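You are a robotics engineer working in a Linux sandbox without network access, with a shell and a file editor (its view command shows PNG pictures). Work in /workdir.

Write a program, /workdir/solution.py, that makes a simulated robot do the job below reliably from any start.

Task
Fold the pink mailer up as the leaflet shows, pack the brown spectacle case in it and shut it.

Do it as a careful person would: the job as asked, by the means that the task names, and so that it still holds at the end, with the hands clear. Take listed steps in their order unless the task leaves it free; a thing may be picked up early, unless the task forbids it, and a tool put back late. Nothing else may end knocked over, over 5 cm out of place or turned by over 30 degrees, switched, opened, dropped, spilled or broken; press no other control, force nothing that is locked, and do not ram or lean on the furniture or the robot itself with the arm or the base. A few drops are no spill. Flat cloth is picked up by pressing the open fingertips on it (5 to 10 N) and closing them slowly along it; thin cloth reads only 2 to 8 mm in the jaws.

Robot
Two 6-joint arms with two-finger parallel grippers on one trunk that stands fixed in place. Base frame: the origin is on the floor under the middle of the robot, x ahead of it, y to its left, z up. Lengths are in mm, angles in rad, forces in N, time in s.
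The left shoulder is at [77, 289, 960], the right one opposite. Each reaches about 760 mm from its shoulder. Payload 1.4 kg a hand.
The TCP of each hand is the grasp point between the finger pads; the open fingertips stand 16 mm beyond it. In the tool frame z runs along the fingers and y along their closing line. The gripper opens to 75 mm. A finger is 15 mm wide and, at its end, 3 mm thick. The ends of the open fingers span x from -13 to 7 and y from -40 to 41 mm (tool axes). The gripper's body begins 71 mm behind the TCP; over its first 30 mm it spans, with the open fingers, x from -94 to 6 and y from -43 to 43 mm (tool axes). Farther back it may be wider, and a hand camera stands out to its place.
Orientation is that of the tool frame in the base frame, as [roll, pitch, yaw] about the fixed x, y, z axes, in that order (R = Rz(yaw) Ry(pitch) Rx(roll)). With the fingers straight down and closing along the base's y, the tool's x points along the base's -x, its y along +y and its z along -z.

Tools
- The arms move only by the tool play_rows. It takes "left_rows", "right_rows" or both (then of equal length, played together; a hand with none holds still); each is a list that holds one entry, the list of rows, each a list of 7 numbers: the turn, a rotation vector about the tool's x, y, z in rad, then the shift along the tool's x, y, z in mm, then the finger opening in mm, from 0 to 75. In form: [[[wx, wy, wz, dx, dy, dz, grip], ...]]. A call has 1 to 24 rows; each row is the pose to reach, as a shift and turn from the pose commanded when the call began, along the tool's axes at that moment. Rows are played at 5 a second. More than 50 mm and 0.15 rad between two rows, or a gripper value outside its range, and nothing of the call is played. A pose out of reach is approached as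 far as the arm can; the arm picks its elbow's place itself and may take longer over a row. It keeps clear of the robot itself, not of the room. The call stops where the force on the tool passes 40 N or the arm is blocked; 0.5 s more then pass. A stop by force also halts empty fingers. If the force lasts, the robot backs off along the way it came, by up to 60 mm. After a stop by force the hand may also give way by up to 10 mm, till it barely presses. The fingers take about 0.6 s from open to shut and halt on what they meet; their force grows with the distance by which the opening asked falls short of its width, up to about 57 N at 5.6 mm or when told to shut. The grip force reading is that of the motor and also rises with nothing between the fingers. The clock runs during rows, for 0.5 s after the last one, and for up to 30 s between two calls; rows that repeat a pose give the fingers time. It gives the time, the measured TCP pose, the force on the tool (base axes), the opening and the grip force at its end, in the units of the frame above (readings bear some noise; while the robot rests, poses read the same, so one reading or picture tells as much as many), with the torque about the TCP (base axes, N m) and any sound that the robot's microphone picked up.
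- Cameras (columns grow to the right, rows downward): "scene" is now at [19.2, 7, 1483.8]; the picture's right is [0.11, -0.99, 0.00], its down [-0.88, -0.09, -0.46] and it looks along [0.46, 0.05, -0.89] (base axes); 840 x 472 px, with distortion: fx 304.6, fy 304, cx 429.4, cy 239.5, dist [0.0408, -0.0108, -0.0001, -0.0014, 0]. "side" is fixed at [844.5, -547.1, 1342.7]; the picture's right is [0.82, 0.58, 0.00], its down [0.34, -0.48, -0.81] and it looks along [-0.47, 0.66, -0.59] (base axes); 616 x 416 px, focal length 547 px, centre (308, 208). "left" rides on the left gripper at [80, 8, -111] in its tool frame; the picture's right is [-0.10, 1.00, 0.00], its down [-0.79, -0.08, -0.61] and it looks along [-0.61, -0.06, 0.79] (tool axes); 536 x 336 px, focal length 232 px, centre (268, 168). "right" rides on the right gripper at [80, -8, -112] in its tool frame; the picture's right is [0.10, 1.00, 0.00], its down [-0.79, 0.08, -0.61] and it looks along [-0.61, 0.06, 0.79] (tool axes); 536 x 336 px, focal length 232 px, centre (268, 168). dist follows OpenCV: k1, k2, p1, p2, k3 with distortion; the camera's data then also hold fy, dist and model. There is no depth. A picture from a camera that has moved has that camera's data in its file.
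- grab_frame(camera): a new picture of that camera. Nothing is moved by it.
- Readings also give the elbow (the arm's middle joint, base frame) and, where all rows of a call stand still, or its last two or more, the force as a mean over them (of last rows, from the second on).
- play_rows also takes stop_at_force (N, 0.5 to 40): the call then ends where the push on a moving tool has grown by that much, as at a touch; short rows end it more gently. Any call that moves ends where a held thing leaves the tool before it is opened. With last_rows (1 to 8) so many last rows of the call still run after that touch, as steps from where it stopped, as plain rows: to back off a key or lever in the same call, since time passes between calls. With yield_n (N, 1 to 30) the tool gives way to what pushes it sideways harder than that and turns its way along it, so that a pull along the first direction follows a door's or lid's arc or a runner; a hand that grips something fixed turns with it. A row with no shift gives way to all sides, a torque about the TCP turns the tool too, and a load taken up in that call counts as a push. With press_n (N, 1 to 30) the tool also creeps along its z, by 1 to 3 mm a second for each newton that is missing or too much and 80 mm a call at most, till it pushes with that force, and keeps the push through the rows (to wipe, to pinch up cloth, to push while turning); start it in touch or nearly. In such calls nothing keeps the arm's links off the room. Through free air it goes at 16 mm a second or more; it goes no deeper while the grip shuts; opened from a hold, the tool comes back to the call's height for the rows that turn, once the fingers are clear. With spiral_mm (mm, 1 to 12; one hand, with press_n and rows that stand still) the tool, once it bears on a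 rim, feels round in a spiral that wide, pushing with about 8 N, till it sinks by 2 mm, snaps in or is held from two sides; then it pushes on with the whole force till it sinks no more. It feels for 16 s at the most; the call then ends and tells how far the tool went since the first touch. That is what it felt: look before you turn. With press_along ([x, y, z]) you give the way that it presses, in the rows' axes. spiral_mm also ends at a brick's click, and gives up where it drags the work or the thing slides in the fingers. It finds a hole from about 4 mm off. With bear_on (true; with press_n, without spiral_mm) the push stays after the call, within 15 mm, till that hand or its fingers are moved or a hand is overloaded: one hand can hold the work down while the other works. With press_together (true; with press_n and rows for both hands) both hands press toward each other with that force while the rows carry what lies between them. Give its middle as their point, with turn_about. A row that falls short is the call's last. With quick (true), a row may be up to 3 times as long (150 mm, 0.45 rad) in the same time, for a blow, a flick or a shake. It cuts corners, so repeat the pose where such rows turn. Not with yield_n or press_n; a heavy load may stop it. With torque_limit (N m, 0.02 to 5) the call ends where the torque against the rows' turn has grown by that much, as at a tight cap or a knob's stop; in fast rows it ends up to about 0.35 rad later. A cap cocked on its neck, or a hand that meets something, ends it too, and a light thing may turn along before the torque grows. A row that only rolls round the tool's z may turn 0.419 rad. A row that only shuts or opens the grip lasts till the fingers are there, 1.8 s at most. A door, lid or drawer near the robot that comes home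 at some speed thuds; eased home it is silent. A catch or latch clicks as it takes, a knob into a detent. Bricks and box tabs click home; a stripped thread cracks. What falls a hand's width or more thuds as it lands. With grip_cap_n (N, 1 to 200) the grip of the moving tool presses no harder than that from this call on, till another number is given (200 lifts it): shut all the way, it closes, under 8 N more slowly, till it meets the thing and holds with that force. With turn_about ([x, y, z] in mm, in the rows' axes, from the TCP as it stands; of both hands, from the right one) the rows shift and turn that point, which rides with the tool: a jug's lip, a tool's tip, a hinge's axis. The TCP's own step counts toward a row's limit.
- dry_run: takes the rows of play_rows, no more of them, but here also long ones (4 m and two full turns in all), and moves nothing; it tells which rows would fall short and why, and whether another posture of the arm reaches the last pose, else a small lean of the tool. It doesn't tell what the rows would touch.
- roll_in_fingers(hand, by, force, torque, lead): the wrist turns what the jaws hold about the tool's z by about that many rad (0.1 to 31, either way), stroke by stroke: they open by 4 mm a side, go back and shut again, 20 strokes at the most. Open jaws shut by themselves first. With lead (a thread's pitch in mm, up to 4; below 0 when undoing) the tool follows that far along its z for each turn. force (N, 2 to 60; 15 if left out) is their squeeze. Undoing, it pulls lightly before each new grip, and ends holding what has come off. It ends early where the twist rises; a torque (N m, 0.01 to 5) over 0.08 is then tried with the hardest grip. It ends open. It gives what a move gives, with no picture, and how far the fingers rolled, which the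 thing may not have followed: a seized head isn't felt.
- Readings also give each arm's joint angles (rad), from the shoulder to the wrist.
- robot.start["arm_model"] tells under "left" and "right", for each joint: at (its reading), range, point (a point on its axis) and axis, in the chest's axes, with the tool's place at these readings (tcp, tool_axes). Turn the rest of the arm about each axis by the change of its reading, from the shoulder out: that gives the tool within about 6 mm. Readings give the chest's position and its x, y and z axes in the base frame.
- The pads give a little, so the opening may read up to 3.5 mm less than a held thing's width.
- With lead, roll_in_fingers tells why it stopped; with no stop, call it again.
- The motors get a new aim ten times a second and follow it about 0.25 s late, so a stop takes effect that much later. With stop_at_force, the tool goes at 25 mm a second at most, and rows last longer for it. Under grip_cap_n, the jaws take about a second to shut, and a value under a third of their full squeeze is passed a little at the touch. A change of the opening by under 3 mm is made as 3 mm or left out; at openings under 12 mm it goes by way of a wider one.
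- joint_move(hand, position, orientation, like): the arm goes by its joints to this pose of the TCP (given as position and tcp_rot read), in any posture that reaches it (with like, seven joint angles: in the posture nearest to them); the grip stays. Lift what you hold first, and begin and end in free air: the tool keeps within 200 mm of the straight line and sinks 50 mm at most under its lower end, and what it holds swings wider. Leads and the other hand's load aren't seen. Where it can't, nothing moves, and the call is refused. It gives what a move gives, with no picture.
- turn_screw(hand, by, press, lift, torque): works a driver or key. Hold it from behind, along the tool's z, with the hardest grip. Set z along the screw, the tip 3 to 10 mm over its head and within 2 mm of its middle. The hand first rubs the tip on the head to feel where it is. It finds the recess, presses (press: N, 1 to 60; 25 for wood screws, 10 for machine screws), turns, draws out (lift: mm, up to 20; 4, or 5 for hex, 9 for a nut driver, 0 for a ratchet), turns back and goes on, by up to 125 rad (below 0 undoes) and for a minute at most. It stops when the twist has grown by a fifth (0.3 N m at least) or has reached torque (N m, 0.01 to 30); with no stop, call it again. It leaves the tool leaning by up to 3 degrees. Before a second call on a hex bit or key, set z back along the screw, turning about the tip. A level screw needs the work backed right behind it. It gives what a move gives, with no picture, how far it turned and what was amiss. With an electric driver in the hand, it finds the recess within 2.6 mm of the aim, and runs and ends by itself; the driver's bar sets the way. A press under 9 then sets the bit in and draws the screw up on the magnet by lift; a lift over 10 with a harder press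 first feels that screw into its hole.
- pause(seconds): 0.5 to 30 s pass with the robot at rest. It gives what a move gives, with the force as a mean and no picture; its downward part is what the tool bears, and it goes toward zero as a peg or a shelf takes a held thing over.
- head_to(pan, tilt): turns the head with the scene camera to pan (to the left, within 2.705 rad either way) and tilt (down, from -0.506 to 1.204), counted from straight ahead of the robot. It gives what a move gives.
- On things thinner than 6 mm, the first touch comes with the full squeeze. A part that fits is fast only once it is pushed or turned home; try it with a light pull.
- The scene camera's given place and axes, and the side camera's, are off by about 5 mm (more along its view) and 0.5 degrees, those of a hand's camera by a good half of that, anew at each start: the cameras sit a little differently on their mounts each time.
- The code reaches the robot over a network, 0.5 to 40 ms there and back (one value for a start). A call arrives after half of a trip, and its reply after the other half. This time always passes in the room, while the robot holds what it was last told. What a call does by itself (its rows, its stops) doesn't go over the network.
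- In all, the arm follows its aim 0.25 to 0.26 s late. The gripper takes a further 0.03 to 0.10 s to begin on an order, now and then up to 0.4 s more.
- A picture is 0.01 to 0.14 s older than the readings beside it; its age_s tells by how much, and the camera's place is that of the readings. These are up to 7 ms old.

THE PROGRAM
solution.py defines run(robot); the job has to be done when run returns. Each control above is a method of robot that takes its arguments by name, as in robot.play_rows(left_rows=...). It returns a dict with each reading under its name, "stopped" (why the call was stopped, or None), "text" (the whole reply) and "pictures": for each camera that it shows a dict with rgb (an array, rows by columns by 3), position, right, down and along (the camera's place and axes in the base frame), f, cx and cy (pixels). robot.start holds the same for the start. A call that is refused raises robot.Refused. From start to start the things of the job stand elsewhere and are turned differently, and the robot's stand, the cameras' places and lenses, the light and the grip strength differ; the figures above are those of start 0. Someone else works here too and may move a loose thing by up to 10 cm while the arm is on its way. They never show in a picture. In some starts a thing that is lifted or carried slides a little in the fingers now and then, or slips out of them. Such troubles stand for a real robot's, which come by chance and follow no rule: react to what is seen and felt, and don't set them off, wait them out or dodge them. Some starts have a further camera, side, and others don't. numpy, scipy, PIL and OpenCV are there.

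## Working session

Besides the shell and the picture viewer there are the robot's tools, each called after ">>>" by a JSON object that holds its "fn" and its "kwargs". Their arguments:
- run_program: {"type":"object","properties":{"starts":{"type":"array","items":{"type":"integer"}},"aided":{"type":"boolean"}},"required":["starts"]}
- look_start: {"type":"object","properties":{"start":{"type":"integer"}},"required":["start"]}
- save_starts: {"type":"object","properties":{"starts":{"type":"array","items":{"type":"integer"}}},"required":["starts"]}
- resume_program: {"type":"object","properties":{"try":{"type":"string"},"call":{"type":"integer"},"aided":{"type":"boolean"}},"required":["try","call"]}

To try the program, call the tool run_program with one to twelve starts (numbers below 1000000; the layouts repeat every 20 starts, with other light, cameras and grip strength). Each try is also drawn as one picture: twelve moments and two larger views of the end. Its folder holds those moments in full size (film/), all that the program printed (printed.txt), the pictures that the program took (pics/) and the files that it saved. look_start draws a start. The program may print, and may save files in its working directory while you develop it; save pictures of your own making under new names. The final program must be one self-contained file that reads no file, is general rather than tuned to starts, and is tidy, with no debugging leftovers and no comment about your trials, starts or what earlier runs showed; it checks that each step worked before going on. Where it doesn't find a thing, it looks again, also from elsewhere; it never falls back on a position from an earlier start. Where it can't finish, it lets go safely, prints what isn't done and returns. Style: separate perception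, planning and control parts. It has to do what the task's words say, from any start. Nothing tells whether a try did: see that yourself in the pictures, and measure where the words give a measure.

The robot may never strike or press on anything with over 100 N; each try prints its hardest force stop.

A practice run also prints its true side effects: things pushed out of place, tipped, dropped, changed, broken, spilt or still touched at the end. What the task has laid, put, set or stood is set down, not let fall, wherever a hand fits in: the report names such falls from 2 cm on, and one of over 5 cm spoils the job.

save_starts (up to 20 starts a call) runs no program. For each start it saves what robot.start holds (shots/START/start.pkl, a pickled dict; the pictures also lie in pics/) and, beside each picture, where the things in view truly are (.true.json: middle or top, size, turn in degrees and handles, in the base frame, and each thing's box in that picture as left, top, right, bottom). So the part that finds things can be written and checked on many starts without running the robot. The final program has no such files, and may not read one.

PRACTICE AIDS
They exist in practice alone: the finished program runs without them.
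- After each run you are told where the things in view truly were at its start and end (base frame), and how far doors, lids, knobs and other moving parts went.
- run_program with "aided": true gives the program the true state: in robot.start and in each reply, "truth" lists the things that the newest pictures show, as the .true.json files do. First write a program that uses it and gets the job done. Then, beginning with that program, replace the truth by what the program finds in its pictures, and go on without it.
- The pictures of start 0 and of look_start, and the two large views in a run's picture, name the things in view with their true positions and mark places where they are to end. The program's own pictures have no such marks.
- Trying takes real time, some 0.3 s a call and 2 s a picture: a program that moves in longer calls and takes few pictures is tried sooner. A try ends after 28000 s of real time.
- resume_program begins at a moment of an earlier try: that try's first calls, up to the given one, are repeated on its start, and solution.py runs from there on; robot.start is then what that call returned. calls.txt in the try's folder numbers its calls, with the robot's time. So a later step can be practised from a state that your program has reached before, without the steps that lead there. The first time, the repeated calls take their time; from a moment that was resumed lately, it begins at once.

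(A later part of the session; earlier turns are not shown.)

```bash
cd /workdir; ls -la . src dev runs | head -120; wc -l src/*.py
```

```text
.:
total 64
drwxr-xr-x  9 agent agent  4096 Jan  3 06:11 .
drwxr-xr-x 22 root  root   4096 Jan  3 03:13 ..
drwxr-xr-x  2 agent agent  4096 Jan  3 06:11 __pycache__
drwxr-xr-x  2 agent agent  4096 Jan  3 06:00 dev
drwxr-xr-x  2 agent agent  4096 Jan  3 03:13 pics
drwxr-xr-x 25 agent agent  4096 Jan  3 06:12 runs
drwxr-xr-x 22 agent agent  4096 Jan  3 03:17 shots
-rw-r--r--  1 agent agent 27240 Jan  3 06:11 solution.py
drwxr-xr-x  2 agent agent  4096 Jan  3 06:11 src
drwxr-xr-x  3 agent agent  4096 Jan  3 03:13 start0

dev:
total 3356
drwxr-xr-x 2 agent agent    4096 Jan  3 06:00 .
drwxr-xr-x 9 agent agent    4096 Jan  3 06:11 ..
-rw-r--r-- 1 agent agent    2934 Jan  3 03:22 base.py
-rw-r--r-- 1 agent agent    1672 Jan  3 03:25 cal.py
-rw-r--r-- 1 agent agent     541 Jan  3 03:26 cal0.py
-rw-r--r-- 1 agent agent    3717 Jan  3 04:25 calib.py
-rw-r--r-- 1 agent agent    1931 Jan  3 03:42 carve.py
-rw-r--r-- 1 agent agent    1711 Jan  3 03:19 e1.py
-rw-r--r-- 1 agent agent    1054 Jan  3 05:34 e10.py
-rw-r--r-- 1 agent agent    1576 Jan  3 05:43 e11.py
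-rw-r--r-- 1 agent agent     749 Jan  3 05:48 e12.py
-rw-r--r-- 1 agent agent    1946 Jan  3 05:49 e13.py
-rw-r--r-- 1 agent agent     907 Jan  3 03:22 e2.py
-rw-r--r-- 1 agent agent     884 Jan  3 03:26 e3.py
-rw-r--r-- 1 agent agent     657 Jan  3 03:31 e4.py
-rw-r--r-- 1 agent agent    1332 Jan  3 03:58 e5.py
-rw-r--r-- 1 agent agent    1066 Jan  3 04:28 e6.py
-rw-r--r-- 1 agent agent     806 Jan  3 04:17 e7.py
-rw-r--r-- 1 agent agent    1368 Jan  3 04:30 e8.py
-rw-r--r-- 1 agent agent    1500 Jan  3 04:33 e9.py
-rw-r--r-- 1 agent agent    3206 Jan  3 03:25 flatfit.py
-rw-r--r-- 1 agent agent     528 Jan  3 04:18 fr.py
-rw-r--r-- 1 agent agent    3395 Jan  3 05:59 gfit.py
-rw-r--r-- 1 agent agent    1322 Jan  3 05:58 gparse.py
-rw-r--r-- 1 agent agent 1371595 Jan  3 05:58 guardS.pkl
-rw-r--r-- 1 agent agent 1931610 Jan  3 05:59 guardS2.pkl
-rw-r--r-- 1 agent agent    1665 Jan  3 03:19 kin.py
-rw-r--r-- 1 agent agent    2617 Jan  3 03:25 model.py
-rw-r--r-- 1 agent agent    1082 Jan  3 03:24 mont.py
-rw-r--r-- 1 agent agent    1240 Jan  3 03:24 rect.py
-rw-r--r-- 1 agent agent    1099 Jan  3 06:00 spheres.pkl
-rw-r--r-- 1 agent agent     709 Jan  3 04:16 stiff.py
-rw-r--r-- 1 agent agent     947 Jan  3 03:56 top.py
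-rw-r--r-- 1 agent agent     258 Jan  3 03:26 x0.py

runs:
total 100
drwxr-xr-x 25 agent agent 4096 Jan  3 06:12 .
drwxr-xr-x  9 agent agent 4096 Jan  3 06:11 ..
drwxr-xr-x  4 agent agent 4096 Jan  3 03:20 002_start4
drwxr-xr-x  4 agent agent 4096 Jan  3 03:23 003_start0
drwxr-xr-x  4 agent agent 4096 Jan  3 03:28 004_start0
drwxr-xr-x  4 agent agent 4096 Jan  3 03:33 005_start0
drwxr-xr-x  4 agent agent 4096 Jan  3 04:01 006_start0
drwxr-xr-x  4 agent agent 4096 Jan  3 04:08 007_start0
drwxr-xr-x  4 agent agent 4096 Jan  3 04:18 008_start0
drwxr-xr-x  4 agent agent 4096 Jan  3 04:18 008_start23
drwxr-xr-x  4 agent agent 4096 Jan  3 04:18 008_start9
drwxr-xr-x  4 agent agent 4096 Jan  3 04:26 009_start0
drwxr-xr-x  4 agent agent 4096 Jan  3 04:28 010_start0
drwxr-xr-x  4 agent agent 4096 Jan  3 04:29 011_start0
drwxr-xr-x  4 agent agent 4096 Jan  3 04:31 012_start0
drwxr-xr-x  4 agent agent 4096 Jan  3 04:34 013_start0
drwxr-xr-x  4 agent agent 4096 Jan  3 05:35 014_start0
drwxr-xr-x  4 agent agent 4096 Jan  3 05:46 015_start0
drwxr-xr-x  4 agent agent 4096 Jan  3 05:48 016_start0
drwxr-xr-x  4 agent agent 4096 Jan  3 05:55 017_start0
drwxr-xr-x  4 agent agent 4096 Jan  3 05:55 017_start1
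drwxr-xr-x  4 agent agent 4096 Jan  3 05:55 017_start2
drwxr-xr-x  4 agent agent 4096 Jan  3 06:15 018_start1
drwxr-xr-x  4 agent agent 4096 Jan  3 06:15 018_start12
drwxr-xr-x  4 agent agent 4096 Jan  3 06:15 018_start7

src:
total 64
drwxr-xr-x 2 agent agent 4096 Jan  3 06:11 .
drwxr-xr-x 9 agent agent 4096 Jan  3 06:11 ..
-rw-r--r-- 1 agent agent  895 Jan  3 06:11 dbg.py
-rw-r--r-- 1 agent agent  162 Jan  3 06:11 lib.py
-rwxr-xr-x 1 agent agent  152 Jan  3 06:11 mk
-rw-r--r-- 1 agent agent 1924 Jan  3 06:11 p1_maths.py
-rw-r--r-- 1 agent agent 4296 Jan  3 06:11 p2_model.py
-rw-r--r-- 1 agent agent 4097 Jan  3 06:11 p3_arm.py
-rw-r--r-- 1 agent agent 8628 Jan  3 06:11 p4_vision.py
-rw-r--r-- 1 agent agent 5619 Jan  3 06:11 p5_control.py
-rw-r--r-- 1 agent agent 1781 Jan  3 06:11 x_cal.py
   14 src/dbg.py
    2 src/lib.py
   79 src/p1_maths.py
  104 src/p2_model.py
   90 src/p3_arm.py
  176 src/p4_vision.py
  109 src/p5_control.py
   24 src/x_cal.py
  598 total
```

```bash
cd /workdir/src; cat p1_maths.py p2_model.py p3_arm.py
```

```text
"""Fold a roll-end mailer, pack a spectacle case in it and shut it, with two arms.

Lengths are in mm, forces in N; angles are in degrees, but for the joints (rad).
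The mailer's frame has its origin on the table under the middle of the base,
x toward the mailer's right, y toward its lid and z up.
"""
import cv2
import numpy as np
from scipy.ndimage import map_coordinates
from scipy.optimize import least_squares
from scipy.spatial.transform import Rotation

# ------------------------------------------------------------------ maths

X, Y, Z = np.eye(3)


def unit(v):
    v = np.asarray(v, float)
    return v / np.linalg.norm(v)


def cos(degrees):
    return np.cos(np.radians(degrees))


def sin(degrees):
    return np.sin(np.radians(degrees))


def rotation(vector):
    """The matrix of a rotation vector in rad."""
    return cv2.Rodrigues(np.asarray(vector, float))[0]


def turn(axis, degrees):
    return rotation(np.asarray(axis) * np.radians(degrees))


def rotation_vector(matrix):
    return Rotation.from_matrix(matrix).as_rotvec()


def pose(matrix, position):
    result = np.eye(4)
    result[:3, :3], result[:3, 3] = matrix, position
    return result


def inverse(frame):
    return pose(frame[:3, :3].T, -frame[:3, :3].T @ frame[:3, 3])


def apply(frame, points):
    return np.asarray(points, float) @ frame[:3, :3].T + frame[:3, 3]


def nudge(change):
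    """The pose for a turn (three values in degrees) and a shift (three values)."""
    return pose(rotation(np.radians(change[:3])), change[3:6])


def difference(a, b):
    """The nudge that leads from pose a to pose b."""
    step = inverse(a) @ b
    return np.r_[np.degrees(rotation_vector(step[:3, :3])), step[:3, 3]]


def between(a, b, share):
    return a @ nudge(difference(a, b) * share)


def heading(frame):
    return np.degrees(np.arctan2(frame[1, 0], frame[0, 0]))


def wrap(degrees):
    return (degrees + 180) % 360 - 180


# ------------------------------------------------------------------ the mailer

TABLE_Z = 740.0
BOARD = 2.8


def on_table(x, y, yaw):
    return pose(turn(Z, yaw), [x, y, TABLE_Z])


def blank_panels():
    """name: (parent, a point on the crease, way out from the crease, outline), all flat."""
    def mirrored(half):
        return half + [(-x, y) for x, y in half[::-1]]

    notch = [(10 * sin(a), -108 + 10 * cos(a)) for a in (15, 40, 65, 90)]
    tuck = [(84, 217.5), (84, 242), (82, 251), (77, 257.5), (70, 261.5), (62, 262.5)]
    ear = [(95, 58.5), (146, 59), (149, 62), (149, 90), (137, 98), (124, 104), (95, 106.5)]
    wing = [(87.5, 110.5), (100, 115), (111, 124), (124, 142), (130.5, 159), (130.5, 196),
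            (87.5, 211)]
    panels = {
        "base": (None, None, None, mirrored([(98, -56.5), (98, 56.5)])),
        "front": ("base", -56.5 * Y, -Y, mirrored(notch + [(95, -108), (95, -56.5)])),
        "back": ("base", 56.5 * Y, Y, mirrored([(95, 56.5), (95, 107.5)])),
        "lid": ("back", 107.5 * Y, Y, mirrored([(87.5, 107.5), (87.5, 217.5)])),
        "tuck": ("lid", 217.5 * Y, Y, mirrored(tuck)),
    }
    for side, s in (("left", -1), ("right", 1)):
        def add(name, parent, x, outline, t=1):
            outline = [(s * a, t * b) for a, b in outline][::s * t]
            panels[f"{side} {name}"] = (parent, s * x * X, s * X, outline)

        add("outer", "base", 98, [(98, -56.5), (149.5, -56.5), (149.5, 56.5), (98, 56.5)])
        add("top", f"{side} outer", 149.5, [(149.5, -55), (156.5, -54), (156.5, 54), (149.5, 55)])
        add("inner", f"{side} top", 156.5,
            [(156.5, -54), (206.5, -51.5), (206.5, 51.5), (156.5, 54)])
        add("front ear", "front", 95, ear, -1)
        add("back ear", "back", 95, ear)
        add("wing", "lid", 87.5, wing)
    return panels


PANELS = blank_panels()
NAMES = list(PANELS)
BLANK_REACH = 280


def panel_poses(angles):
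    """Takes each panel's flat coordinates (z from mid-board) into the mailer's frame."""
    poses = {"base": pose(np.eye(3), Z * BOARD / 2)}
    for name, (parent, crease, out, _) in PANELS.items():
        if parent:
            fold = turn((out[1], -out[0], 0), angles.get(name, 0))
            poses[name] = poses[parent] @ pose(fold, crease - fold @ crease)
    return np.array(list(poses.values()))


def blank_map():
    """The flat blank at 2 px a mm, each panel drawn with its index, -1 around it."""
    labels = np.full((4 * BLANK_REACH,) * 2, -1, np.int32)
    for index, panel in enumerate(PANELS.values()):
        corners = np.round((np.array(panel[3]) + BLANK_REACH) * 2).astype(np.int32)
        cv2.fillPoly(labels, [corners], index)
    return labels


def blank_edges():
    """Points along every panel's outline: panel index, place and outward normal."""
    indices, points, normals = [], [], []
    for index, panel in enumerate(PANELS.values()):
        corners = np.c_[panel[3], np.zeros(len(panel[3]))]
        for a, b in zip(corners, np.roll(corners, -1, 0)):
            count = max(1, int(np.linalg.norm(b - a) / 4))
            for share in (np.arange(count) + 0.5) / count:
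                indices.append(index)
                points.append(a + (b - a) * share)
                normals.append(unit(np.cross(b - a, Z)))
    return np.array(indices), np.array(points), np.array(normals)


BLANK_MAP = blank_map()
EDGE_PANEL, EDGE_POINT, EDGE_NORMAL = blank_edges()


def panel_at(points):
    """The panel index at flat coordinates, -1 off the blank."""
    cells = np.clip(np.round((points[..., :2] + BLANK_REACH) * 2), 0, len(BLANK_MAP) - 1)
    cells = cells.astype(int)
    return BLANK_MAP[cells[..., 1], cells[..., 0]]


def first_hit(poses, eye, points):
    """For sight lines from the eye through the points: the first panel met, or -1."""
    nearest, hit = np.full(len(points), np.inf), np.full(len(points), -1)
    for index, frame in enumerate(poses):
        local = inverse(frame)
        start = apply(local, eye)
        way = apply(local, points) - start
        depth = (np.sign(start[2]) * BOARD / 2 - start[2]) / np.where(way[:, 2] == 0, 1e-9, way[:, 2])
        met = (depth > 0) & (depth < nearest) & (panel_at(start + way * depth[:, None]) == index)
        nearest[met], hit[met] = depth[met], index
    return hit


# ------------------------------------------------------------------ the arms' model

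SIDES = {"left": 1, "right": -1}
OPEN = 75.0
TIP = np.array([2.5, 0, 16])
STIFFNESS = np.array([80, 80, 80, 10, 10, 10.0])


class Arm:
    """Kinematics of one arm, with the errors that its own camera has shown."""
    JOINTS = [0, 1, 3, 4, 5, 6]
    ERROR_SPREAD = np.array([4] * 6 + [1] * 6 + [0.3] * 3 + [2] * 3)

    def __init__(self, start, side):
        model = start["arm_model"][side]
        chest = pose(np.array(start["chest axes"]).T, start["chest position"])
        self.side = side
        self.home = np.array(model["at"])[self.JOINTS]
        self.limits = np.array(model["range"])[self.JOINTS].T
        self.points = apply(chest, np.array(model["point"])[self.JOINTS])
        self.axes = [unit(chest[:3, :3] @ model["axis"][j]) for j in self.JOINTS]
        tool = Rotation.from_matrix(np.array(model["tool_axes"]).T).as_matrix()
        self.tool = chest @ pose(tool, model["tcp"])
        self.errors = np.zeros(len(self.ERROR_SPREAD))
        self.mount = inverse(read_pose(start, side)) @ camera_pose(start["pictures"][side])

    def chain(self, joints):
        """The tool's pose, and a point on each joint's axis with its direction."""
        frame, points, axes = np.eye(4), [], []
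        for point, axis, angle in zip(self.points, self.axes, joints - self.home):
            points.append(apply(frame, point))
            axes.append(frame[:3, :3] @ axis)
            step = rotation(axis * angle)
            frame = frame @ pose(step, point - step @ point)
        return frame @ self.tool, np.array(points), np.array(axes)

    def jacobian(self, joints):
        frame, points, axes = self.chain(joints)
        return frame, np.vstack([np.cross(axes, frame[:3, 3] - points).T, axes.T])

    def joint_errors(self, joints, errors=None):
        errors = self.errors if errors is None else errors
        return np.radians(errors[:6] + errors[6:12] * (joints - self.home))

    def true_pose(self, joints, errors=None):
        return self.chain(joints + self.joint_errors(joints, errors))[0]

    def true_camera(self, joints, errors=None):
        errors = self.errors if errors is None else errors
        return self.true_pose(joints, errors) @ self.mount @ nudge(errors[-6:])

    def solve(self, goal, joints, true=True):
        """The joint readings nearest to the given ones for a pose, and by how much they miss."""
        weights = np.array([1, 1, 1, 200, 200, 200.0])
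        for _ in range(40):
            frame, jacobian = self.jacobian(joints + true * self.joint_errors(joints))
            miss = weights * np.r_[goal[:3, 3] - frame[:3, 3],
                                   rotation_vector(goal[:3, :3] @ frame[:3, :3].T)]
            if np.linalg.norm(miss) < 0.05:
                break
            jacobian = jacobian * weights[:, None]
            step = np.linalg.solve(jacobian.T @ jacobian + 25 * np.eye(6), jacobian.T @ miss)
            joints = np.clip(joints + step * min(1, 0.4 / np.abs(step).max()), *self.limits)
        return joints, np.linalg.norm(miss)

    def read_joints(self, reading):
        joints = np.array(reading[f"{self.side}_joint angles"])[self.JOINTS]
        return self.solve(read_pose(reading, self.side), joints, true=False)[0]


def read_pose(reading, side):
    return pose(Rotation.from_euler("xyz", reading[f"{side}_tcp_rot"]).as_matrix(),
                reading[f"{side}_position"])


def camera_pose(picture):
    axes = np.c_[picture["right"], picture["down"], picture["along"]]
    return pose(Rotation.from_matrix(axes).as_matrix(), picture["position"])


def finger_corners(side, opening):
    """The hull of one finger in the tool's frame; side is +1 or -1 along its y."""
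    sections = ((16, -2, 2.5), (0, -15, 6), (-20, -33, 14), (-40, -59, 22), (-56, -92, 28))
    return np.array([(x, side * (opening / 2 + y), z)
                     for z, back, thick in sections for x in (back, 8) for y in (0, thick)])


PALM = np.array([(x, y, z) for x in (-100, 10) for y in (-45, 45) for z in (-56, -90)])
```

```bash
cd /workdir/src; cat p4_vision.py p5_control.py dbg.py x_cal.py mk lib.py; cat /tmp/t2.py
```

```text
# ------------------------------------------------------------------ perception


class View:
    """One picture with its camera."""

    def __init__(self, picture, camera, table_colour=None):
        self.picture, self.camera = picture, camera
        self.rgb = cv2.GaussianBlur(picture["rgb"].astype(np.float32), (0, 0), 0.7) + 4
        self.chroma = np.log(self.rgb[..., [0, 2]] / self.rgb[..., [1]])
        self.free = np.ones(self.rgb.shape[:2], np.uint8)
        self.table_colour = self.find_table_colour() if table_colour is None else table_colour
        red, blue = np.moveaxis(self.chroma - self.table_colour, -1, 0)
        self.red, self.blue = red, blue
        self.pink = np.clip(np.minimum(red / 0.2, blue / 0.13), 0, 1).astype(np.float32)

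    def pixels(self, points):
        """Where points in the camera's frame show."""
        p = self.picture
        depth = np.maximum(points[..., 2], 1)
        x, y = points[..., 0] / depth, points[..., 1] / depth
        if "dist" in p:
            k1, k2, p1, p2 = p["dist"][:4]
            r2 = np.minimum(x * x + y * y, 4)
            gain = 1 + k1 * r2 + k2 * r2 * r2
            x, y = (x * gain + 2 * p1 * x * y + p2 * (r2 + 2 * x * x),
                    y * gain + p1 * (r2 + 2 * y * y) + 2 * p2 * x * y)
        return np.stack([p["cx"] + p["f"] * x, p["cy"] + p.get("fy", p["f"]) * y], -1) - 0.5

    def project(self, points):
        return self.pixels(apply(inverse(self.camera), points))

    def hide(self, points):
        """Leaves out the part of the picture that the hull of the points covers."""
        local = apply(inverse(self.camera), points)
        local = local[local[:, 2] > 10]
        if len(local) > 2:
            hull = cv2.convexHull(np.round(self.pixels(local)).astype(np.int32))
            cv2.fillConvexPoly(self.free, hull, 0)
            cv2.polylines(self.free, [hull], True, 0, 7)

    @staticmethod
    def sample(image, pixels, outside=0.0):
        return map_coordinates(image, [pixels[..., 1], pixels[..., 0]], order=1, cval=outside)

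    def from_above(self, image, height=0.0):
        """The image as a map of the table, one cell for each point of GRID."""
        return self.sample(image.astype(np.float32), self.project(GRID + Z * height))

    def find_table_colour(self):
        green = self.from_above(self.rgb[..., 1])
        lit = green > 0.6 * np.percentile(green[green > 0], 90)
        colours = np.stack([self.from_above(self.chroma[..., k])[lit] for k in (0, 1)], -1)
        colours = colours[np.abs(colours - [0.06, -0.14]).max(1) < 0.16]
        return np.median(colours, 0)


CELL = 4.0
GRID = np.stack(np.meshgrid(np.arange(-100, 1000, CELL), np.arange(-560, 700, CELL), [TABLE_Z],
                            indexing="ij"), -1)[:, :, 0]


def find_blank(view, yaws=range(-180, 180, 3)):
    """Matches the flat blank's shape on the table: its frame and the share of it that is seen."""
    pink = view.from_above(view.pink * view.free, BOARD)
    bare = view.from_above((np.hypot(view.red, view.blue) < 0.1) & (view.rgb[..., 1] > 70)
                           & (view.free > 0), BOARD)
    span = np.arange(-BLANK_REACH - 20, BLANK_REACH + 21, CELL)
    around = np.stack(np.meshgrid(span, span, [0], indexing="ij"), -1)[:, :, 0]
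    best = (-np.inf, None)
    for yaw in yaws:
        inside = (panel_at(around @ turn(Z, yaw)) >= 0).astype(np.float32)
        ring = cv2.dilate(inside, np.ones((11, 11))) - inside
        score = (cv2.filter2D(pink, -1, inside - ring, borderType=cv2.BORDER_CONSTANT)
                 - cv2.filter2D(bare, -1, inside, borderType=cv2.BORDER_CONSTANT)) / inside.sum()
        if score.max() > best[0]:
            x, y, _ = GRID[np.unravel_index(score.argmax(), score.shape)]
            best = (score.max(), on_table(x, y, yaw))
    return best[1], best[0]


class Outline:
    """The mailer's edges that a view should show, for a guess at its frame and angles."""

    def __init__(self, view, frame, angles):
        poses = panel_poses(angles)
        eye = apply(inverse(frame), view.camera[:3, 3])
        facing = np.sign([apply(inverse(p), eye)[2] for p in poses])
        flat = EDGE_POINT + Z * BOARD / 2 * facing[EDGE_PANEL, None]

        def place(points):
            return place_points(poses, EDGE_PANEL, points)

        def show(points):
            return view.project(apply(frame, place(points)))

        pixels = show(flat)
        along = show(flat + 0.5 * np.cross(Z, EDGE_NORMAL)) - pixels
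        normals = along[:, ::-1] * [1, -1] / (np.linalg.norm(along, axis=1)[:, None] + 1e-9)
        spread = ((show(flat + 0.5 * EDGE_NORMAL) - pixels) * normals).sum(1) * 2
        normals *= np.sign(spread)[:, None]
        mm_a_pixel = 1 / np.maximum(np.abs(spread), 0.02)[:, None]
        ahead = apply(inverse(view.camera) @ frame, place(flat))[:, 2] > 20
        seen = (ahead & (np.abs(spread) > 0.1) & (view.sample(view.free, pixels) > 0)
                & (first_hit(poses, eye, place(flat - EDGE_NORMAL)) == EDGE_PANEL))
        behind = np.maximum(*[first_hit(poses, eye, place(flat + EDGE_NORMAL * (1 + k * mm_a_pixel)))
                              for k in (1, 3)])
        self.panel, self.flat, self.behind = EDGE_PANEL[seen], flat[seen], behind[seen]
        self.pixels, self.normals = pixels[seen], normals[seen]


def place_points(poses, panels, points):
    return np.einsum("nij,nj->ni", poses[panels, :3, :3], points) + poses[panels, :3, 3]


def find_pink_rims(view, pixels, normals, reach):
    """Along each normal, the step from pink to something else: whether found, and how far off."""
    steps = np.arange(-reach - 3, reach + 3.1, 0.5)
    line = pixels[:, None] + normals[:, None] * steps[:, None]
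    pink, free = view.sample(view.pink, line), view.sample(view.free, line)
    tint = view.sample(view.rgb[..., 0] - view.rgb[..., 1] * np.exp(view.table_colour[0]), line)
    inner, outer = (pink[:, :-12] + pink[:, 2:-10]) / 2, (pink[:, 12:] + pink[:, 10:-2]) / 2
    usable = (inner > 0.65) & (outer < 0.45) & (free[:, :-12] > 0) & (free[:, 12:] > 0)
    fall = np.maximum(tint[:, 5:-7] - tint[:, 7:-5], 0) * usable
    offsets = steps[6:-6]
    best = (fall * np.exp(-0.5 * (offsets / reach) ** 2)).argmax(1)
    fall = np.maximum(tint[:, 5:-7] - tint[:, 7:-5], 0) * (np.abs(offsets - offsets[best, None]) <= 2)
    found = usable[np.arange(len(best)), best] & (fall.max(1) > 2.5)
    return found, (fall ** 2 * offsets).sum(1) / ((fall ** 2).sum(1) + 1e-9)


class Fit:
    """Lays the mailer's outline on a view.

    spread is how far its frame may be off (turns, then shifts, in its own axes);
    loose names the angles to fit as well, each with how far it may be off.
    """

    def __init__(self, view, frame, angles, spread, loose=None, reaches=(16, 8, 4, 2.5)):
        loose = loose or {}
        spread = np.r_[spread, list(loose.values())]

        def state(x):
            return frame @ nudge(x), {**angles, **{name: angles.get(name, 0) + change
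                                                   for name, change in zip(loose, x[6:])}}

        x, self.share, self.count = np.zeros(len(spread)), 0.0, 0
        self.frame, self.angles, self.information = frame, angles, np.zeros((len(x), len(x)))
        for reach in reaches:
            outline = Outline(view, *state(x))
            rim = np.flatnonzero(outline.behind < 0)
            if len(rim) < 15:
                return
            found, offsets = find_pink_rims(view, outline.pixels[rim], outline.normals[rim], reach)
            use = rim[found]
            goals = outline.pixels[use] + outline.normals[use] * offsets[found, None]
            noise = max(reach / 4, 1.0)

            def misses(x):
                now, folds = state(x)
                points = place_points(panel_poses(folds), outline.panel[use], outline.flat[use])
                return ((view.project(apply(now, points)) - goals) * outline.normals[use]).sum(1)

            for _ in range(4):
                miss = misses(x)
                slopes = np.stack([misses(x + 0.01 * e) - miss for e in np.eye(len(x))], -1) / 0.01
                weighted = slopes.T / (noise ** 2 + (2 * miss) ** 2)
                self.information = weighted @ slopes
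                x = x - np.linalg.solve(self.information + np.diag(spread ** -2.0),
                                        weighted @ miss + x / spread ** 2)
        self.frame, self.angles = state(x)
        self.count = int((np.abs(misses(x)) < 1.2).sum())
        self.share = self.count / len(rim)
        self.doubt = np.sqrt(np.diag(np.linalg.inv(self.information + np.diag(spread ** -2.0))))


# ------------------------------------------------------------------ control


class Trouble(Exception):
    """A step of the job can't be done."""


class Way:
    """One stage of a hand's path: its pose, the force it exerts there and its opening."""

    def __init__(self, tool, force=(0, 0, 0), opening=None):
        self.tool, self.force, self.opening = tool, np.array(force, float), opening


class Hands:
    """Moves both soft arms, making up for their sag, their friction and the forces wanted."""

    def __init__(self, robot):
        self.robot, self.reading = robot, robot.start
        self.arms = {side: Arm(robot.start, side) for side in SIDES}
        self.commanded = {side: read_pose(robot.start, side) for side in SIDES}
        self.aim = {side: self.joints(side) for side in SIDES}
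        self.goal = dict(self.aim)
        self.force = {side: np.zeros(3) for side in SIDES}
        self.sense = {side: np.zeros(6) for side in SIDES}
        self.opening = {side: OPEN for side in SIDES}
        self.friction = {side: np.radians([0.25, 0.65, 0.45, 0.25, 0.32, 0.28]) for side in SIDES}
        self.sag = {side: np.radians([0, 0.05, -0.12, 0.03, -0.03, 0]) for side in SIDES}

    def joints(self, side):
        return self.arms[side].read_joints(self.reading)

    def tool(self, side):
        return self.arms[side].true_pose(self.joints(side))

    def width(self, side):
        return self.reading[f"{side}_grip_width"]

    def trace(self, side, frame, ways, step):
        """The joint angles, force and opening at even steps along straight stages."""
        arm, joints = self.arms[side], self.goal[side]
        last, stages = Way(arm.true_pose(joints), self.force[side], self.opening[side]), []
        for way in ways:
            way = Way(frame @ way.tool, frame[:3, :3] @ way.force,
                      last.opening if way.opening is None else way.opening)
            change = difference(last.tool, way.tool)
            count = 1 + int(max(np.linalg.norm(change[3:]) / step, np.linalg.norm(change[:3]) / 7,
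                                np.linalg.norm(way.force - last.force) / 4,
                                abs(way.opening - last.opening) / 25))
            for share in np.arange(1, count + 1) / count:
                joints, miss = arm.solve(last.tool @ nudge(change * share), joints)
                if miss > 3:
                    raise Trouble(f"the {side} hand can't reach its place")
                stages.append((joints, last.force + (way.force - last.force) * share,
                               last.opening + (way.opening - last.opening) * share))
            last = way
        return stages

    def follow(self, frame, step=12, **ways):
        """Each hand named passes through its ways, which are given in the frame."""
        self.play({side: self.trace(side, frame, path, step) for side, path in ways.items()})

    def swing(self, **goals):
        """Each hand named goes by its joints to a (joint angles, opening), in free air."""
        paths = {}
        for side, (joints, opening) in goals.items():
            count = 1 + int(np.abs((joints - self.goal[side]) * [2, 2, 2, 1, 1, 1]).max() / 0.12)
            paths[side] = [(self.goal[side] + (joints - self.goal[side]) * (k + 1) / count,
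                            np.zeros(3), opening) for k in range(count)]
        self.play(paths)

    def aims(self, side, stages):
        """What to ask of the joints so that they come to the stages' angles and forces."""
        arm, result = self.arms[side], []
        for joints, force, opening in stages:
            change = joints - self.goal[side]
            self.sense[side] = np.where(np.abs(change) > 0.001, np.sign(change), self.sense[side])
            lead = arm.jacobian(joints)[1][:3].T @ force / 1000 / STIFFNESS
            aim = joints + lead + self.friction[side] * self.sense[side] + self.sag[side]
            aim = np.clip(aim, arm.limits[0] + 0.01, arm.limits[1] - 0.01)
            change = difference(arm.chain(self.aim[side])[0], arm.chain(aim)[0])
            count = 1 + int(max(np.linalg.norm(change[3:]) / 45, np.linalg.norm(change[:3]) / 8))
            result += [(arm.chain(self.aim[side] + (aim - self.aim[side]) * (k + 1) / count)[0],
                        opening) for k in range(count)]
            self.aim[side], self.goal[side] = aim, joints
            self.force[side], self.opening[side] = force, opening
        return result

    def play(self, paths, **options):
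        paths = {side: self.aims(side, stages) for side, stages in paths.items()}
        length = max(map(len, paths.values()))
        for first in range(0, length, 24):
            rows = {}
            for side, path in paths.items():
                part = [path[(k + 1) * len(path) // length - 1 if (k + 1) * len(path) >= length else 0]
                        for k in range(first, min(first + 24, length))]
                steps = [difference(self.commanded[side], tool) for tool, _ in part]
                rows[f"{side}_rows"] = [[[*np.radians(step[:3]).tolist(), *step[3:].tolist(),
                                          float(opening)] for step, (_, opening) in zip(steps, part)]]
                self.commanded[side] = part[-1][0]
            self.reading = self.robot.play_rows(**rows, **options)
            self.check()

    def check(self):
        extra = [l for l in self.reading['text'].split('\n') if not l.startswith(('clock', 'left_', 'right_', 'chest', 'head', 'left joints', 'right joints'))]
        if extra or self.reading['stopped']:
            print('  !!', self.reading['stopped'], extra)


import pickle, time
np.set_printoptions(suppress=True, linewidth=200)
LOG = []
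TRUE_NAMES = {'front wall': 'front', 'back wall': 'back', 'lid': 'lid', 'tuck flap': 'tuck'}
for _s in SIDES:
    TRUE_NAMES.update({f'{_s} outer wall': f'{_s} outer', f'{_s} wall top': f'{_s} top', f'{_s} inner wall': f'{_s} inner', f'{_s} front ear': f'{_s} front ear', f'{_s} back ear': f'{_s} back ear', f'{_s} lid wing': f'{_s} wing'})
def true_frame(truth):
    m = [t for t in truth or [] if t['name'] == 'pink mailer']
    return on_table(*m[0]['centre'][:2], m[0]['yaw']) if m else None
def true_angles(truth):
    return {TRUE_NAMES[t['name'][12:]]: t['now'] for t in truth or [] if t['name'][12:] in TRUE_NAMES and 'now' in t}
def slim(r): return {k: v for k, v in r.items() if k not in ('pictures', 'text', 'truth')}
def dump(robot): pickle.dump(dict(log=LOG, start=robot.start), open('log.pkl', 'wb'))
def run(robot):
    H = Hands(robot); rng = np.random.default_rng(1)
    DOWN = np.diag([-1, 1, -1.])
    park = {s: H.arms[s].solve(pose(turn(Z, -20 * k) @ DOWN, [290, 340 * k, 960]), H.goal[s])[0] for s, k in SIDES.items()}
    H.swing(**{s: (park[s], 75) for s in SIDES})
    r = robot.grab_frame(camera='scene'); F = true_frame(r['truth'])
    LOG.append(dict(cam='scene', pic=r['pictures']['scene'], truth=r['truth'], r=slim(H.reading)))
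    for s in SIDES:
        arm = H.arms[s]; n = 0
        while n < 22:
            tgt = apply(F, [rng.uniform(-110, 110), rng.uniform(-70, 110), 0]); sh = arm.points[1] - tgt
            a0 = np.degrees(np.arctan2(sh[1], sh[0])); a = a0 + rng.uniform(-130, 130); t = rng.uniform(0, 48)
            R = turn((-sin(a), cos(a), 0), t) @ turn(Z, a0 + 180 + rng.uniform(-100, 100)) @ DOWN
            T = pose(R, tgt - R[:, 2] * rng.uniform(110, 200))
            P = apply(T, [(0, 0, 16), (95, 0, -111), (-100, 45, -70), (-100, -45, -70), (-44, 0, -200), (0, 70, -60), (0, -70, -60)])
            if P[:, 2].min() < 810 or ((P[:, 0] < 260) & (P[:, 2] < 920)).any() or (P[:, :2].sum(1) * .707 > 520).any(): continue
            q, miss = arm.solve(T, park[s])
            if miss > .5 or (q < arm.limits[0] + .1).any() or (q > arm.limits[1] - .1).any() or q[2] > 2.8: continue
            up = arm.solve(pose(turn(Z, a0 + 180) @ DOWN, [360, 60 * SIDES[s], 930]), park[s])[0]
            H.swing(**{s: ((q + up + H.goal[s]) / 3, 75)}); H.swing(**{s: (q, 75)})
            r = robot.grab_frame(camera=s); n += 1
            LOG.append(dict(cam=s, pic=r['pictures'][s], truth=r['truth'], r=slim(H.reading), aim=H.aim[s], goal=H.goal[s], sense=H.sense[s].copy()))
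        H.swing(**{s: (up, 75)}); H.swing(**{s: (park[s], 75)})
    dump(robot)
#!/bin/sh
cd /workdir/src; cat p1_maths.py p2_model.py p3_arm.py p4_vision.py p5_control.py "$@" > ../solution.py; python3 -m py_compile ../solution.py
for _f in 'p1_maths p2_model p3_arm p4_vision p5_control dbg'.split(): exec(compile(open(f'/workdir/src/{_f}.py').read(), _f, 'exec'))
import json, glob, os, sys
exec(open('/workdir/src/lib.py').read())
OUT={}
for s in(1,7,12):
    D=pickle.load(open(f'/workdir/runs/018_start{s}/log.pkl','rb'));F=true_frame(D['log'][0]['truth'])
    for side in SIDES:
        arm=Arm(D['start'],side);O=[];col=None;fr=[]
        for l in D['log']:
            if l['cam']!=side: continue
            q=arm.read_joints(l['r']);T=arm.chain(q)[0];v=View(l['pic'],arm.true_camera(q),col);col=v.table_colour
            for pts in(finger_corners(1,75),finger_corners(-1,75),PALM): v.hide(apply(arm.true_pose(q),pts))
            G,sc=find_blank(v,np.arange(-12,13,3)+heading(F))
            f=Fit(v,G,{},[4,4,4,15,15,15],reaches=(24,16,8,4,2.5))
            O.append((q,inverse(v.camera)@f.frame,f.information,f.share,f.count,l['sense']));fr.append(np.r_[np.degrees(l['aim']-q),l['sense']])
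        OUT[s,side]=(arm,F,O);print(s,side,[round(o[3],2) for o in O],f.doubt.round(2))
        fr=np.array(fr);print('  fric',np.array([np.linalg.lstsq(np.c_[fr[:,6+j],np.ones(len(fr))],fr[:,j],rcond=None)[0] for j in range(6)]).T.round(2).tolist(),np.array([np.linalg.lstsq(np.c_[fr[:,6+j],np.ones(len(fr))],fr[:,j],rcond=None)[1][0]/len(fr) for j in range(6)]).__pow__(.5).round(2))
pickle.dump({k:v[1:] for k,v in OUT.items()},open('/tmp/cal.pkl','wb'))
```

View /workdir/start0/pics/000_scene.png

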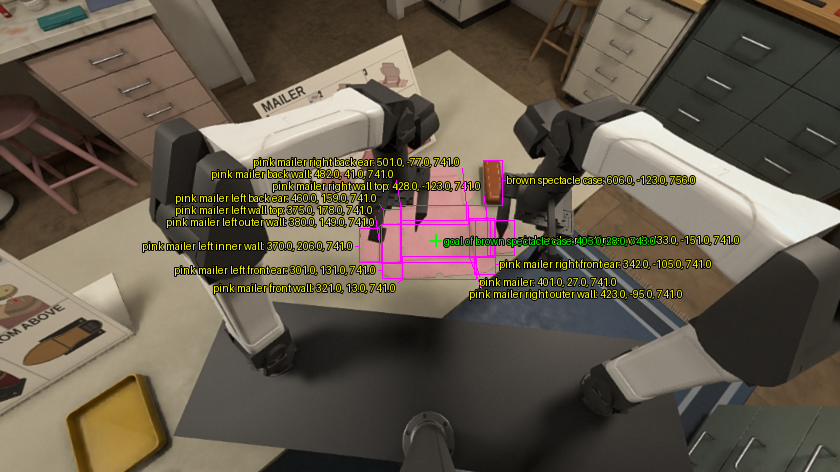

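View /workdir/start0/pics/000_side.png

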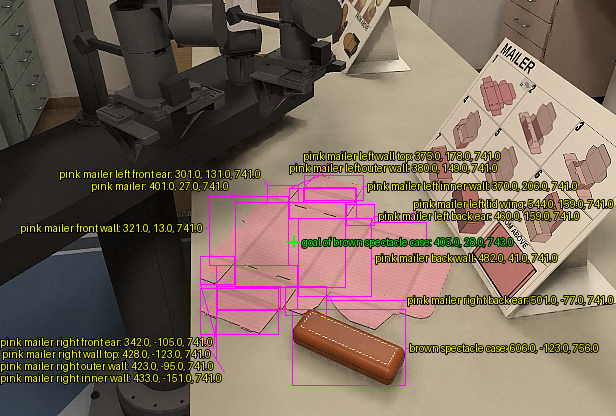

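```bash
cd /workdir; cat shots/0/pics/000_scene.true.json | python3 -c "
import json,sys
d=json.load(sys.stdin)
for t in (d if isinstance(d,list) else d.get('things',d)): print(t)
"; ls /tmp/*.pkl; cat dev/e11.py; cat dev/e13.py
```

```text
{'name': 'pink mailer', 'centre': [401.0, 27.0, 741.0], 'size': [196.0, 113.0, 3.0], 'yaw': -80.0, 'tilt': 0, 'foot_top_z': [740.0, 743.0], 'box': [400, 220, 475, 262]}
{'name': 'brown spectacle case', 'centre': [606.0, -123.0, 756.0], 'size': [150.0, 52.0, 32.0], 'yaw': -175.0, 'tilt': 0, 'foot_top_z': [740.0, 772.0], 'box': [483, 160, 502, 205]}
{'name': 'pink mailer inside', 'top': [405.0, 28.0, 743.0], 'size': [152.0, 86.0], 'yaw': -80.0}
{'name': 'pink mailer left front ear', 'centre': [301.0, 131.0, 741.0], 'handles': [[301.0, 151.0, 741.0]], 'moves': 'turns', 'axis': [0.98, 0.17, 0.0], 'pivot': [303.0, 106.0, 741.0], 'now': -0.0, 'shut_open': [90.0, 0.0], 'box': [382, 262, 402, 278]}
{'name': 'pink mailer left outer wall', 'centre': [380.0, 149.0, 741.0], 'moves': 'turns', 'axis': [0.98, 0.17, 0.0], 'pivot': [384.0, 124.0, 741.0], 'now': -0.0, 'shut_open': [90.0, 0.0], 'box': [381, 224, 401, 263]}
{'name': 'pink mailer front wall', 'centre': [321.0, 13.0, 741.0], 'moves': 'turns', 'axis': [-0.17, 0.98, 0.0], 'pivot': [346.0, 17.0, 741.0], 'now': 0.0, 'shut_open': [90.0, 0.0], 'box': [402, 256, 476, 279]}
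{'name': 'pink mailer left wall top', 'centre': [375.0, 178.0, 741.0], 'moves': 'turns', 'axis': [0.98, 0.17, 0.0], 'pivot': [375.0, 174.0, 741.0], 'now': 0.0, 'shut_open': [90.0, 0.0], 'box': [379, 243, 382, 262]}
{'name': 'pink mailer left inner wall', 'centre': [370.0, 206.0, 741.0], 'handles': [[367.0, 223.0, 741.0]], 'moves': 'turns', 'axis': [0.98, 0.17, 0.0], 'pivot': [374.0, 181.0, 741.0], 'now': 0.0, 'shut_open': [90.0, 0.0], 'box': [359, 228, 379, 262]}
{'name': 'pink mailer right front ear', 'centre': [342.0, -105.0, 741.0], 'handles': [[350.0, -123.0, 741.0]], 'moves': 'turns', 'axis': [-0.98, -0.17, 0.0], 'pivot': [336.0, -81.0, 741.0], 'now': -0.0, 'shut_open': [90.0, 0.0], 'box': [474, 256, 495, 274]}
{'name': 'pink mailer left back ear', 'centre': [460.0, 159.0, 741.0], 'handles': [[453.0, 178.0, 741.0]], 'moves': 'turns', 'axis': [0.98, 0.17, 0.0], 'pivot': [466.0, 135.0, 741.0], 'now': 0.0, 'shut_open': [90.0, 0.0], 'box': [383, 209, 401, 224]}
{'name': 'pink mailer right wall top', 'centre': [428.0, -123.0, 741.0], 'moves': 'turns', 'axis': [-0.98, -0.17, 0.0], 'pivot': [427.0, -120.0, 741.0], 'now': 0.0, 'shut_open': [90.0, 0.0], 'box': [487, 220, 495, 255]}
{'name': 'pink mailer right outer wall', 'centre': [423.0, -95.0, 741.0], 'moves': 'turns', 'axis': [-0.98, -0.17, 0.0], 'pivot': [418.0, -70.0, 741.0], 'now': -0.0, 'shut_open': [90.0, 0.0], 'box': [469, 218, 494, 257]}
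{'name': 'pink mailer back wall', 'centre': [482.0, 41.0, 741.0], 'moves': 'turns', 'axis': [0.17, -0.98, 0.0], 'pivot': [457.0, 37.0, 741.0], 'now': -0.0, 'shut_open': [90.0, 0.0], 'box': [400, 205, 468, 224]}
{'name': 'pink mailer right inner wall', 'centre': [433.0, -151.0, 741.0], 'handles': [[436.0, -168.0, 741.0]], 'moves': 'turns', 'axis': [-0.98, -0.17, 0.0], 'pivot': [428.0, -127.0, 741.0], 'now': 0.0, 'shut_open': [90.0, 0.0], 'box': [490, 220, 514, 255]}
{'name': 'pink mailer left lid wing', 'centre': [544.0, 159.0, 741.0], 'handles': [[554.0, 177.0, 741.0]], 'moves': 'turns', 'axis': [0.98, 0.17, 0.0], 'pivot': [545.0, 141.0, 741.0], 'now': 0.0, 'shut_open': [90.0, 0.0]}
{'name': 'pink mailer right back ear', 'centre': [501.0, -77.0, 741.0], 'handles': [[501.0, -97.0, 741.0]], 'moves': 'turns', 'axis': [-0.98, -0.17, 0.0], 'pivot': [499.0, -52.0, 741.0], 'now': 0.0, 'shut_open': [90.0, 0.0], 'box': [466, 205, 486, 220]}
/tmp/cal.pkl
/tmp/fit.pkl
def run(robot):
    b=Bot3(robot);b.setup(XS,pose(rz(-80),[401,27,740]))
    Y=-76
    Rr=ori([-.45,0,-1],[-1,0,0]);H=at(Rr,[85,Y,2.8])
    def R(t): return ori([np.sin(np.radians(t)),0,-np.cos(np.radians(t))],[-1,0,0])
    pt=(2,37.5,16);P=lambda x,z,t:at(R(t),[x,Y,z],pt)
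    b.do(40,right=(at(Rr,[85,Y,60]),None,0),left=P(-159,50,4))
    b.do(right=[H,(H,[0,0,-15])],left=[P(-158,8,4),P(-157,0,4)]);b.rep('right','hold',cams=['side']);b.rep('left','down',pt)
    b.do(4,left=[(P(-149,0,4),[1,0,-1]),(P(-149,0,4),[6,0,-1])]);b.rep('left','push',pt)
    def arc(a,r=54,t=None,f=6,g=1.5):
        c,s=np.cos(np.radians(a)),np.sin(np.radians(a))
        return (P(-95-r*c,r*s,4-a*.4 if t is None else t),[f*c+g*s,0,-f*s+g*c])
    for a in(15,30,45,60):
        b.do(4,left=[arc(k) for k in range(a-10,a+1,5)]);b.rep('left',f'{a}',pt,['side','left'] if a==45 else [])
    b.do(4,left=[arc(50),arc(45,f=3),arc(45,66,f=0,g=0)]);b.rep('left','off',pt,['side'])
    b.r=robot.pause(seconds=5);b.rep('left','   +5s',pt)
    if angles(b.truth).get('left front ear',0)<12: return b.save()
    def arc(a,r=44): return P(-95-r*np.cos(np.radians(a))-2*np.sin(np.radians(a)),r*np.sin(np.radians(a)),max(55-max(a-15,0)*.7,5))
    b.do(left=[P(-175,30,30),P(-165,4,55),arc(6)]);b.rep('left','under',pt,['side','left'])
    for a in(50,70,90,110,130,150):
        b.do(left=[arc(k) for k in range(20,a+1,10)]);b.rep('left',f'to{a}',pt,['side'])
        b.do(left=[arc(k) for k in range(a,9,-10)]);b.rep('left','off',pt)
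    b.r=robot.pause(seconds=20);b.rep('left','   +20s',pt)
    b.save()
def run(robot):
    b=Bot(robot);rng=np.random.default_rng(int(abs(robot.start['left_position'][0])*10))
    b.play({h:b.path(h,pose(DOWN,[400,s*300,900])) for h,s in(('left',1),('right',-1))})
    K={h:Kin(robot.start,h) for h in b.cmd};q0={h:np.array(b.r[h+'_joint angles'])[Kin.J] for h in K}
    def rows(h,Ts,g):
        out=[]
        for T in Ts:
            D=inv(b.cmd[h])@T;out.append([*map(float,Rot.from_matrix(D[:3,:3]).as_rotvec()),*map(float,D[:3,3]),float(g)])
        return [out]
    def rnd(h,away,p):
        while 1:
            a=np.arctan2(away[1],away[0])+rng.normal()*1.1;t=np.radians(rng.uniform(0,55))
            sh=K[h].pt[1]-p;R=rotv(np.array([-np.sin(a),np.cos(a),0])*t)@rz(np.degrees(np.arctan2(sh[1],sh[0]))+180+rng.uniform(-105,105))@DOWN
            q,e=K[h].ik(pose(R,p),q0[h],25)
            if e<.5: return R
    out=[];t0=time.time()
    while time.time()-t0<330:
        c=np.array([rng.uniform(340,470),rng.uniform(-80,80),rng.uniform(760,830)])
        g={h:rng.choice([0,0,75]) for h in K}
        if rng.random()<.8:
            a=rng.uniform(-1.7,1.7);u=np.array([np.sin(a),np.cos(a),rng.normal()*.15]);sg={'left':1,'right':-1}
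            R={h:rnd(h,u*sg[h],c) for h in K};m=rng.choice(list(K));o=[h for h in K if h!=m][0]
            Ts={o:[pose(R[o],c+[0,sg[o]*150,40])]+[pose(R[o],c)]*23,m:[pose(R[m],[400,sg[m]*300,850])]*2+[pose(R[m],c+u*sg[m]*d+[0,sg[m]*max(d-200,0)*2,0]) for d in np.linspace(280,0,22)]}
        else:
            m=rng.choice(list(K));c[1]=rng.uniform(-200,200);c[0]=300;R=rnd(m,[-1,0],c)
            Ts={m:[pose(R,[x,c[1],c[2]]) for x in np.linspace(480,130,24)]}
        try: r=robot.dry_run(**{h+'_rows':rows(h,T,g[h]) for h,T in Ts.items()})
        except robot.Refused as e: continue
        out.append((Ts,g,m,r['text']))
    pickle.dump(dict(out=out,q0=q0,cmd=b.cmd,start={k:v for k,v in robot.start.items() if k!='pictures'}),open('guard.pkl','wb'));print(len(out))
```

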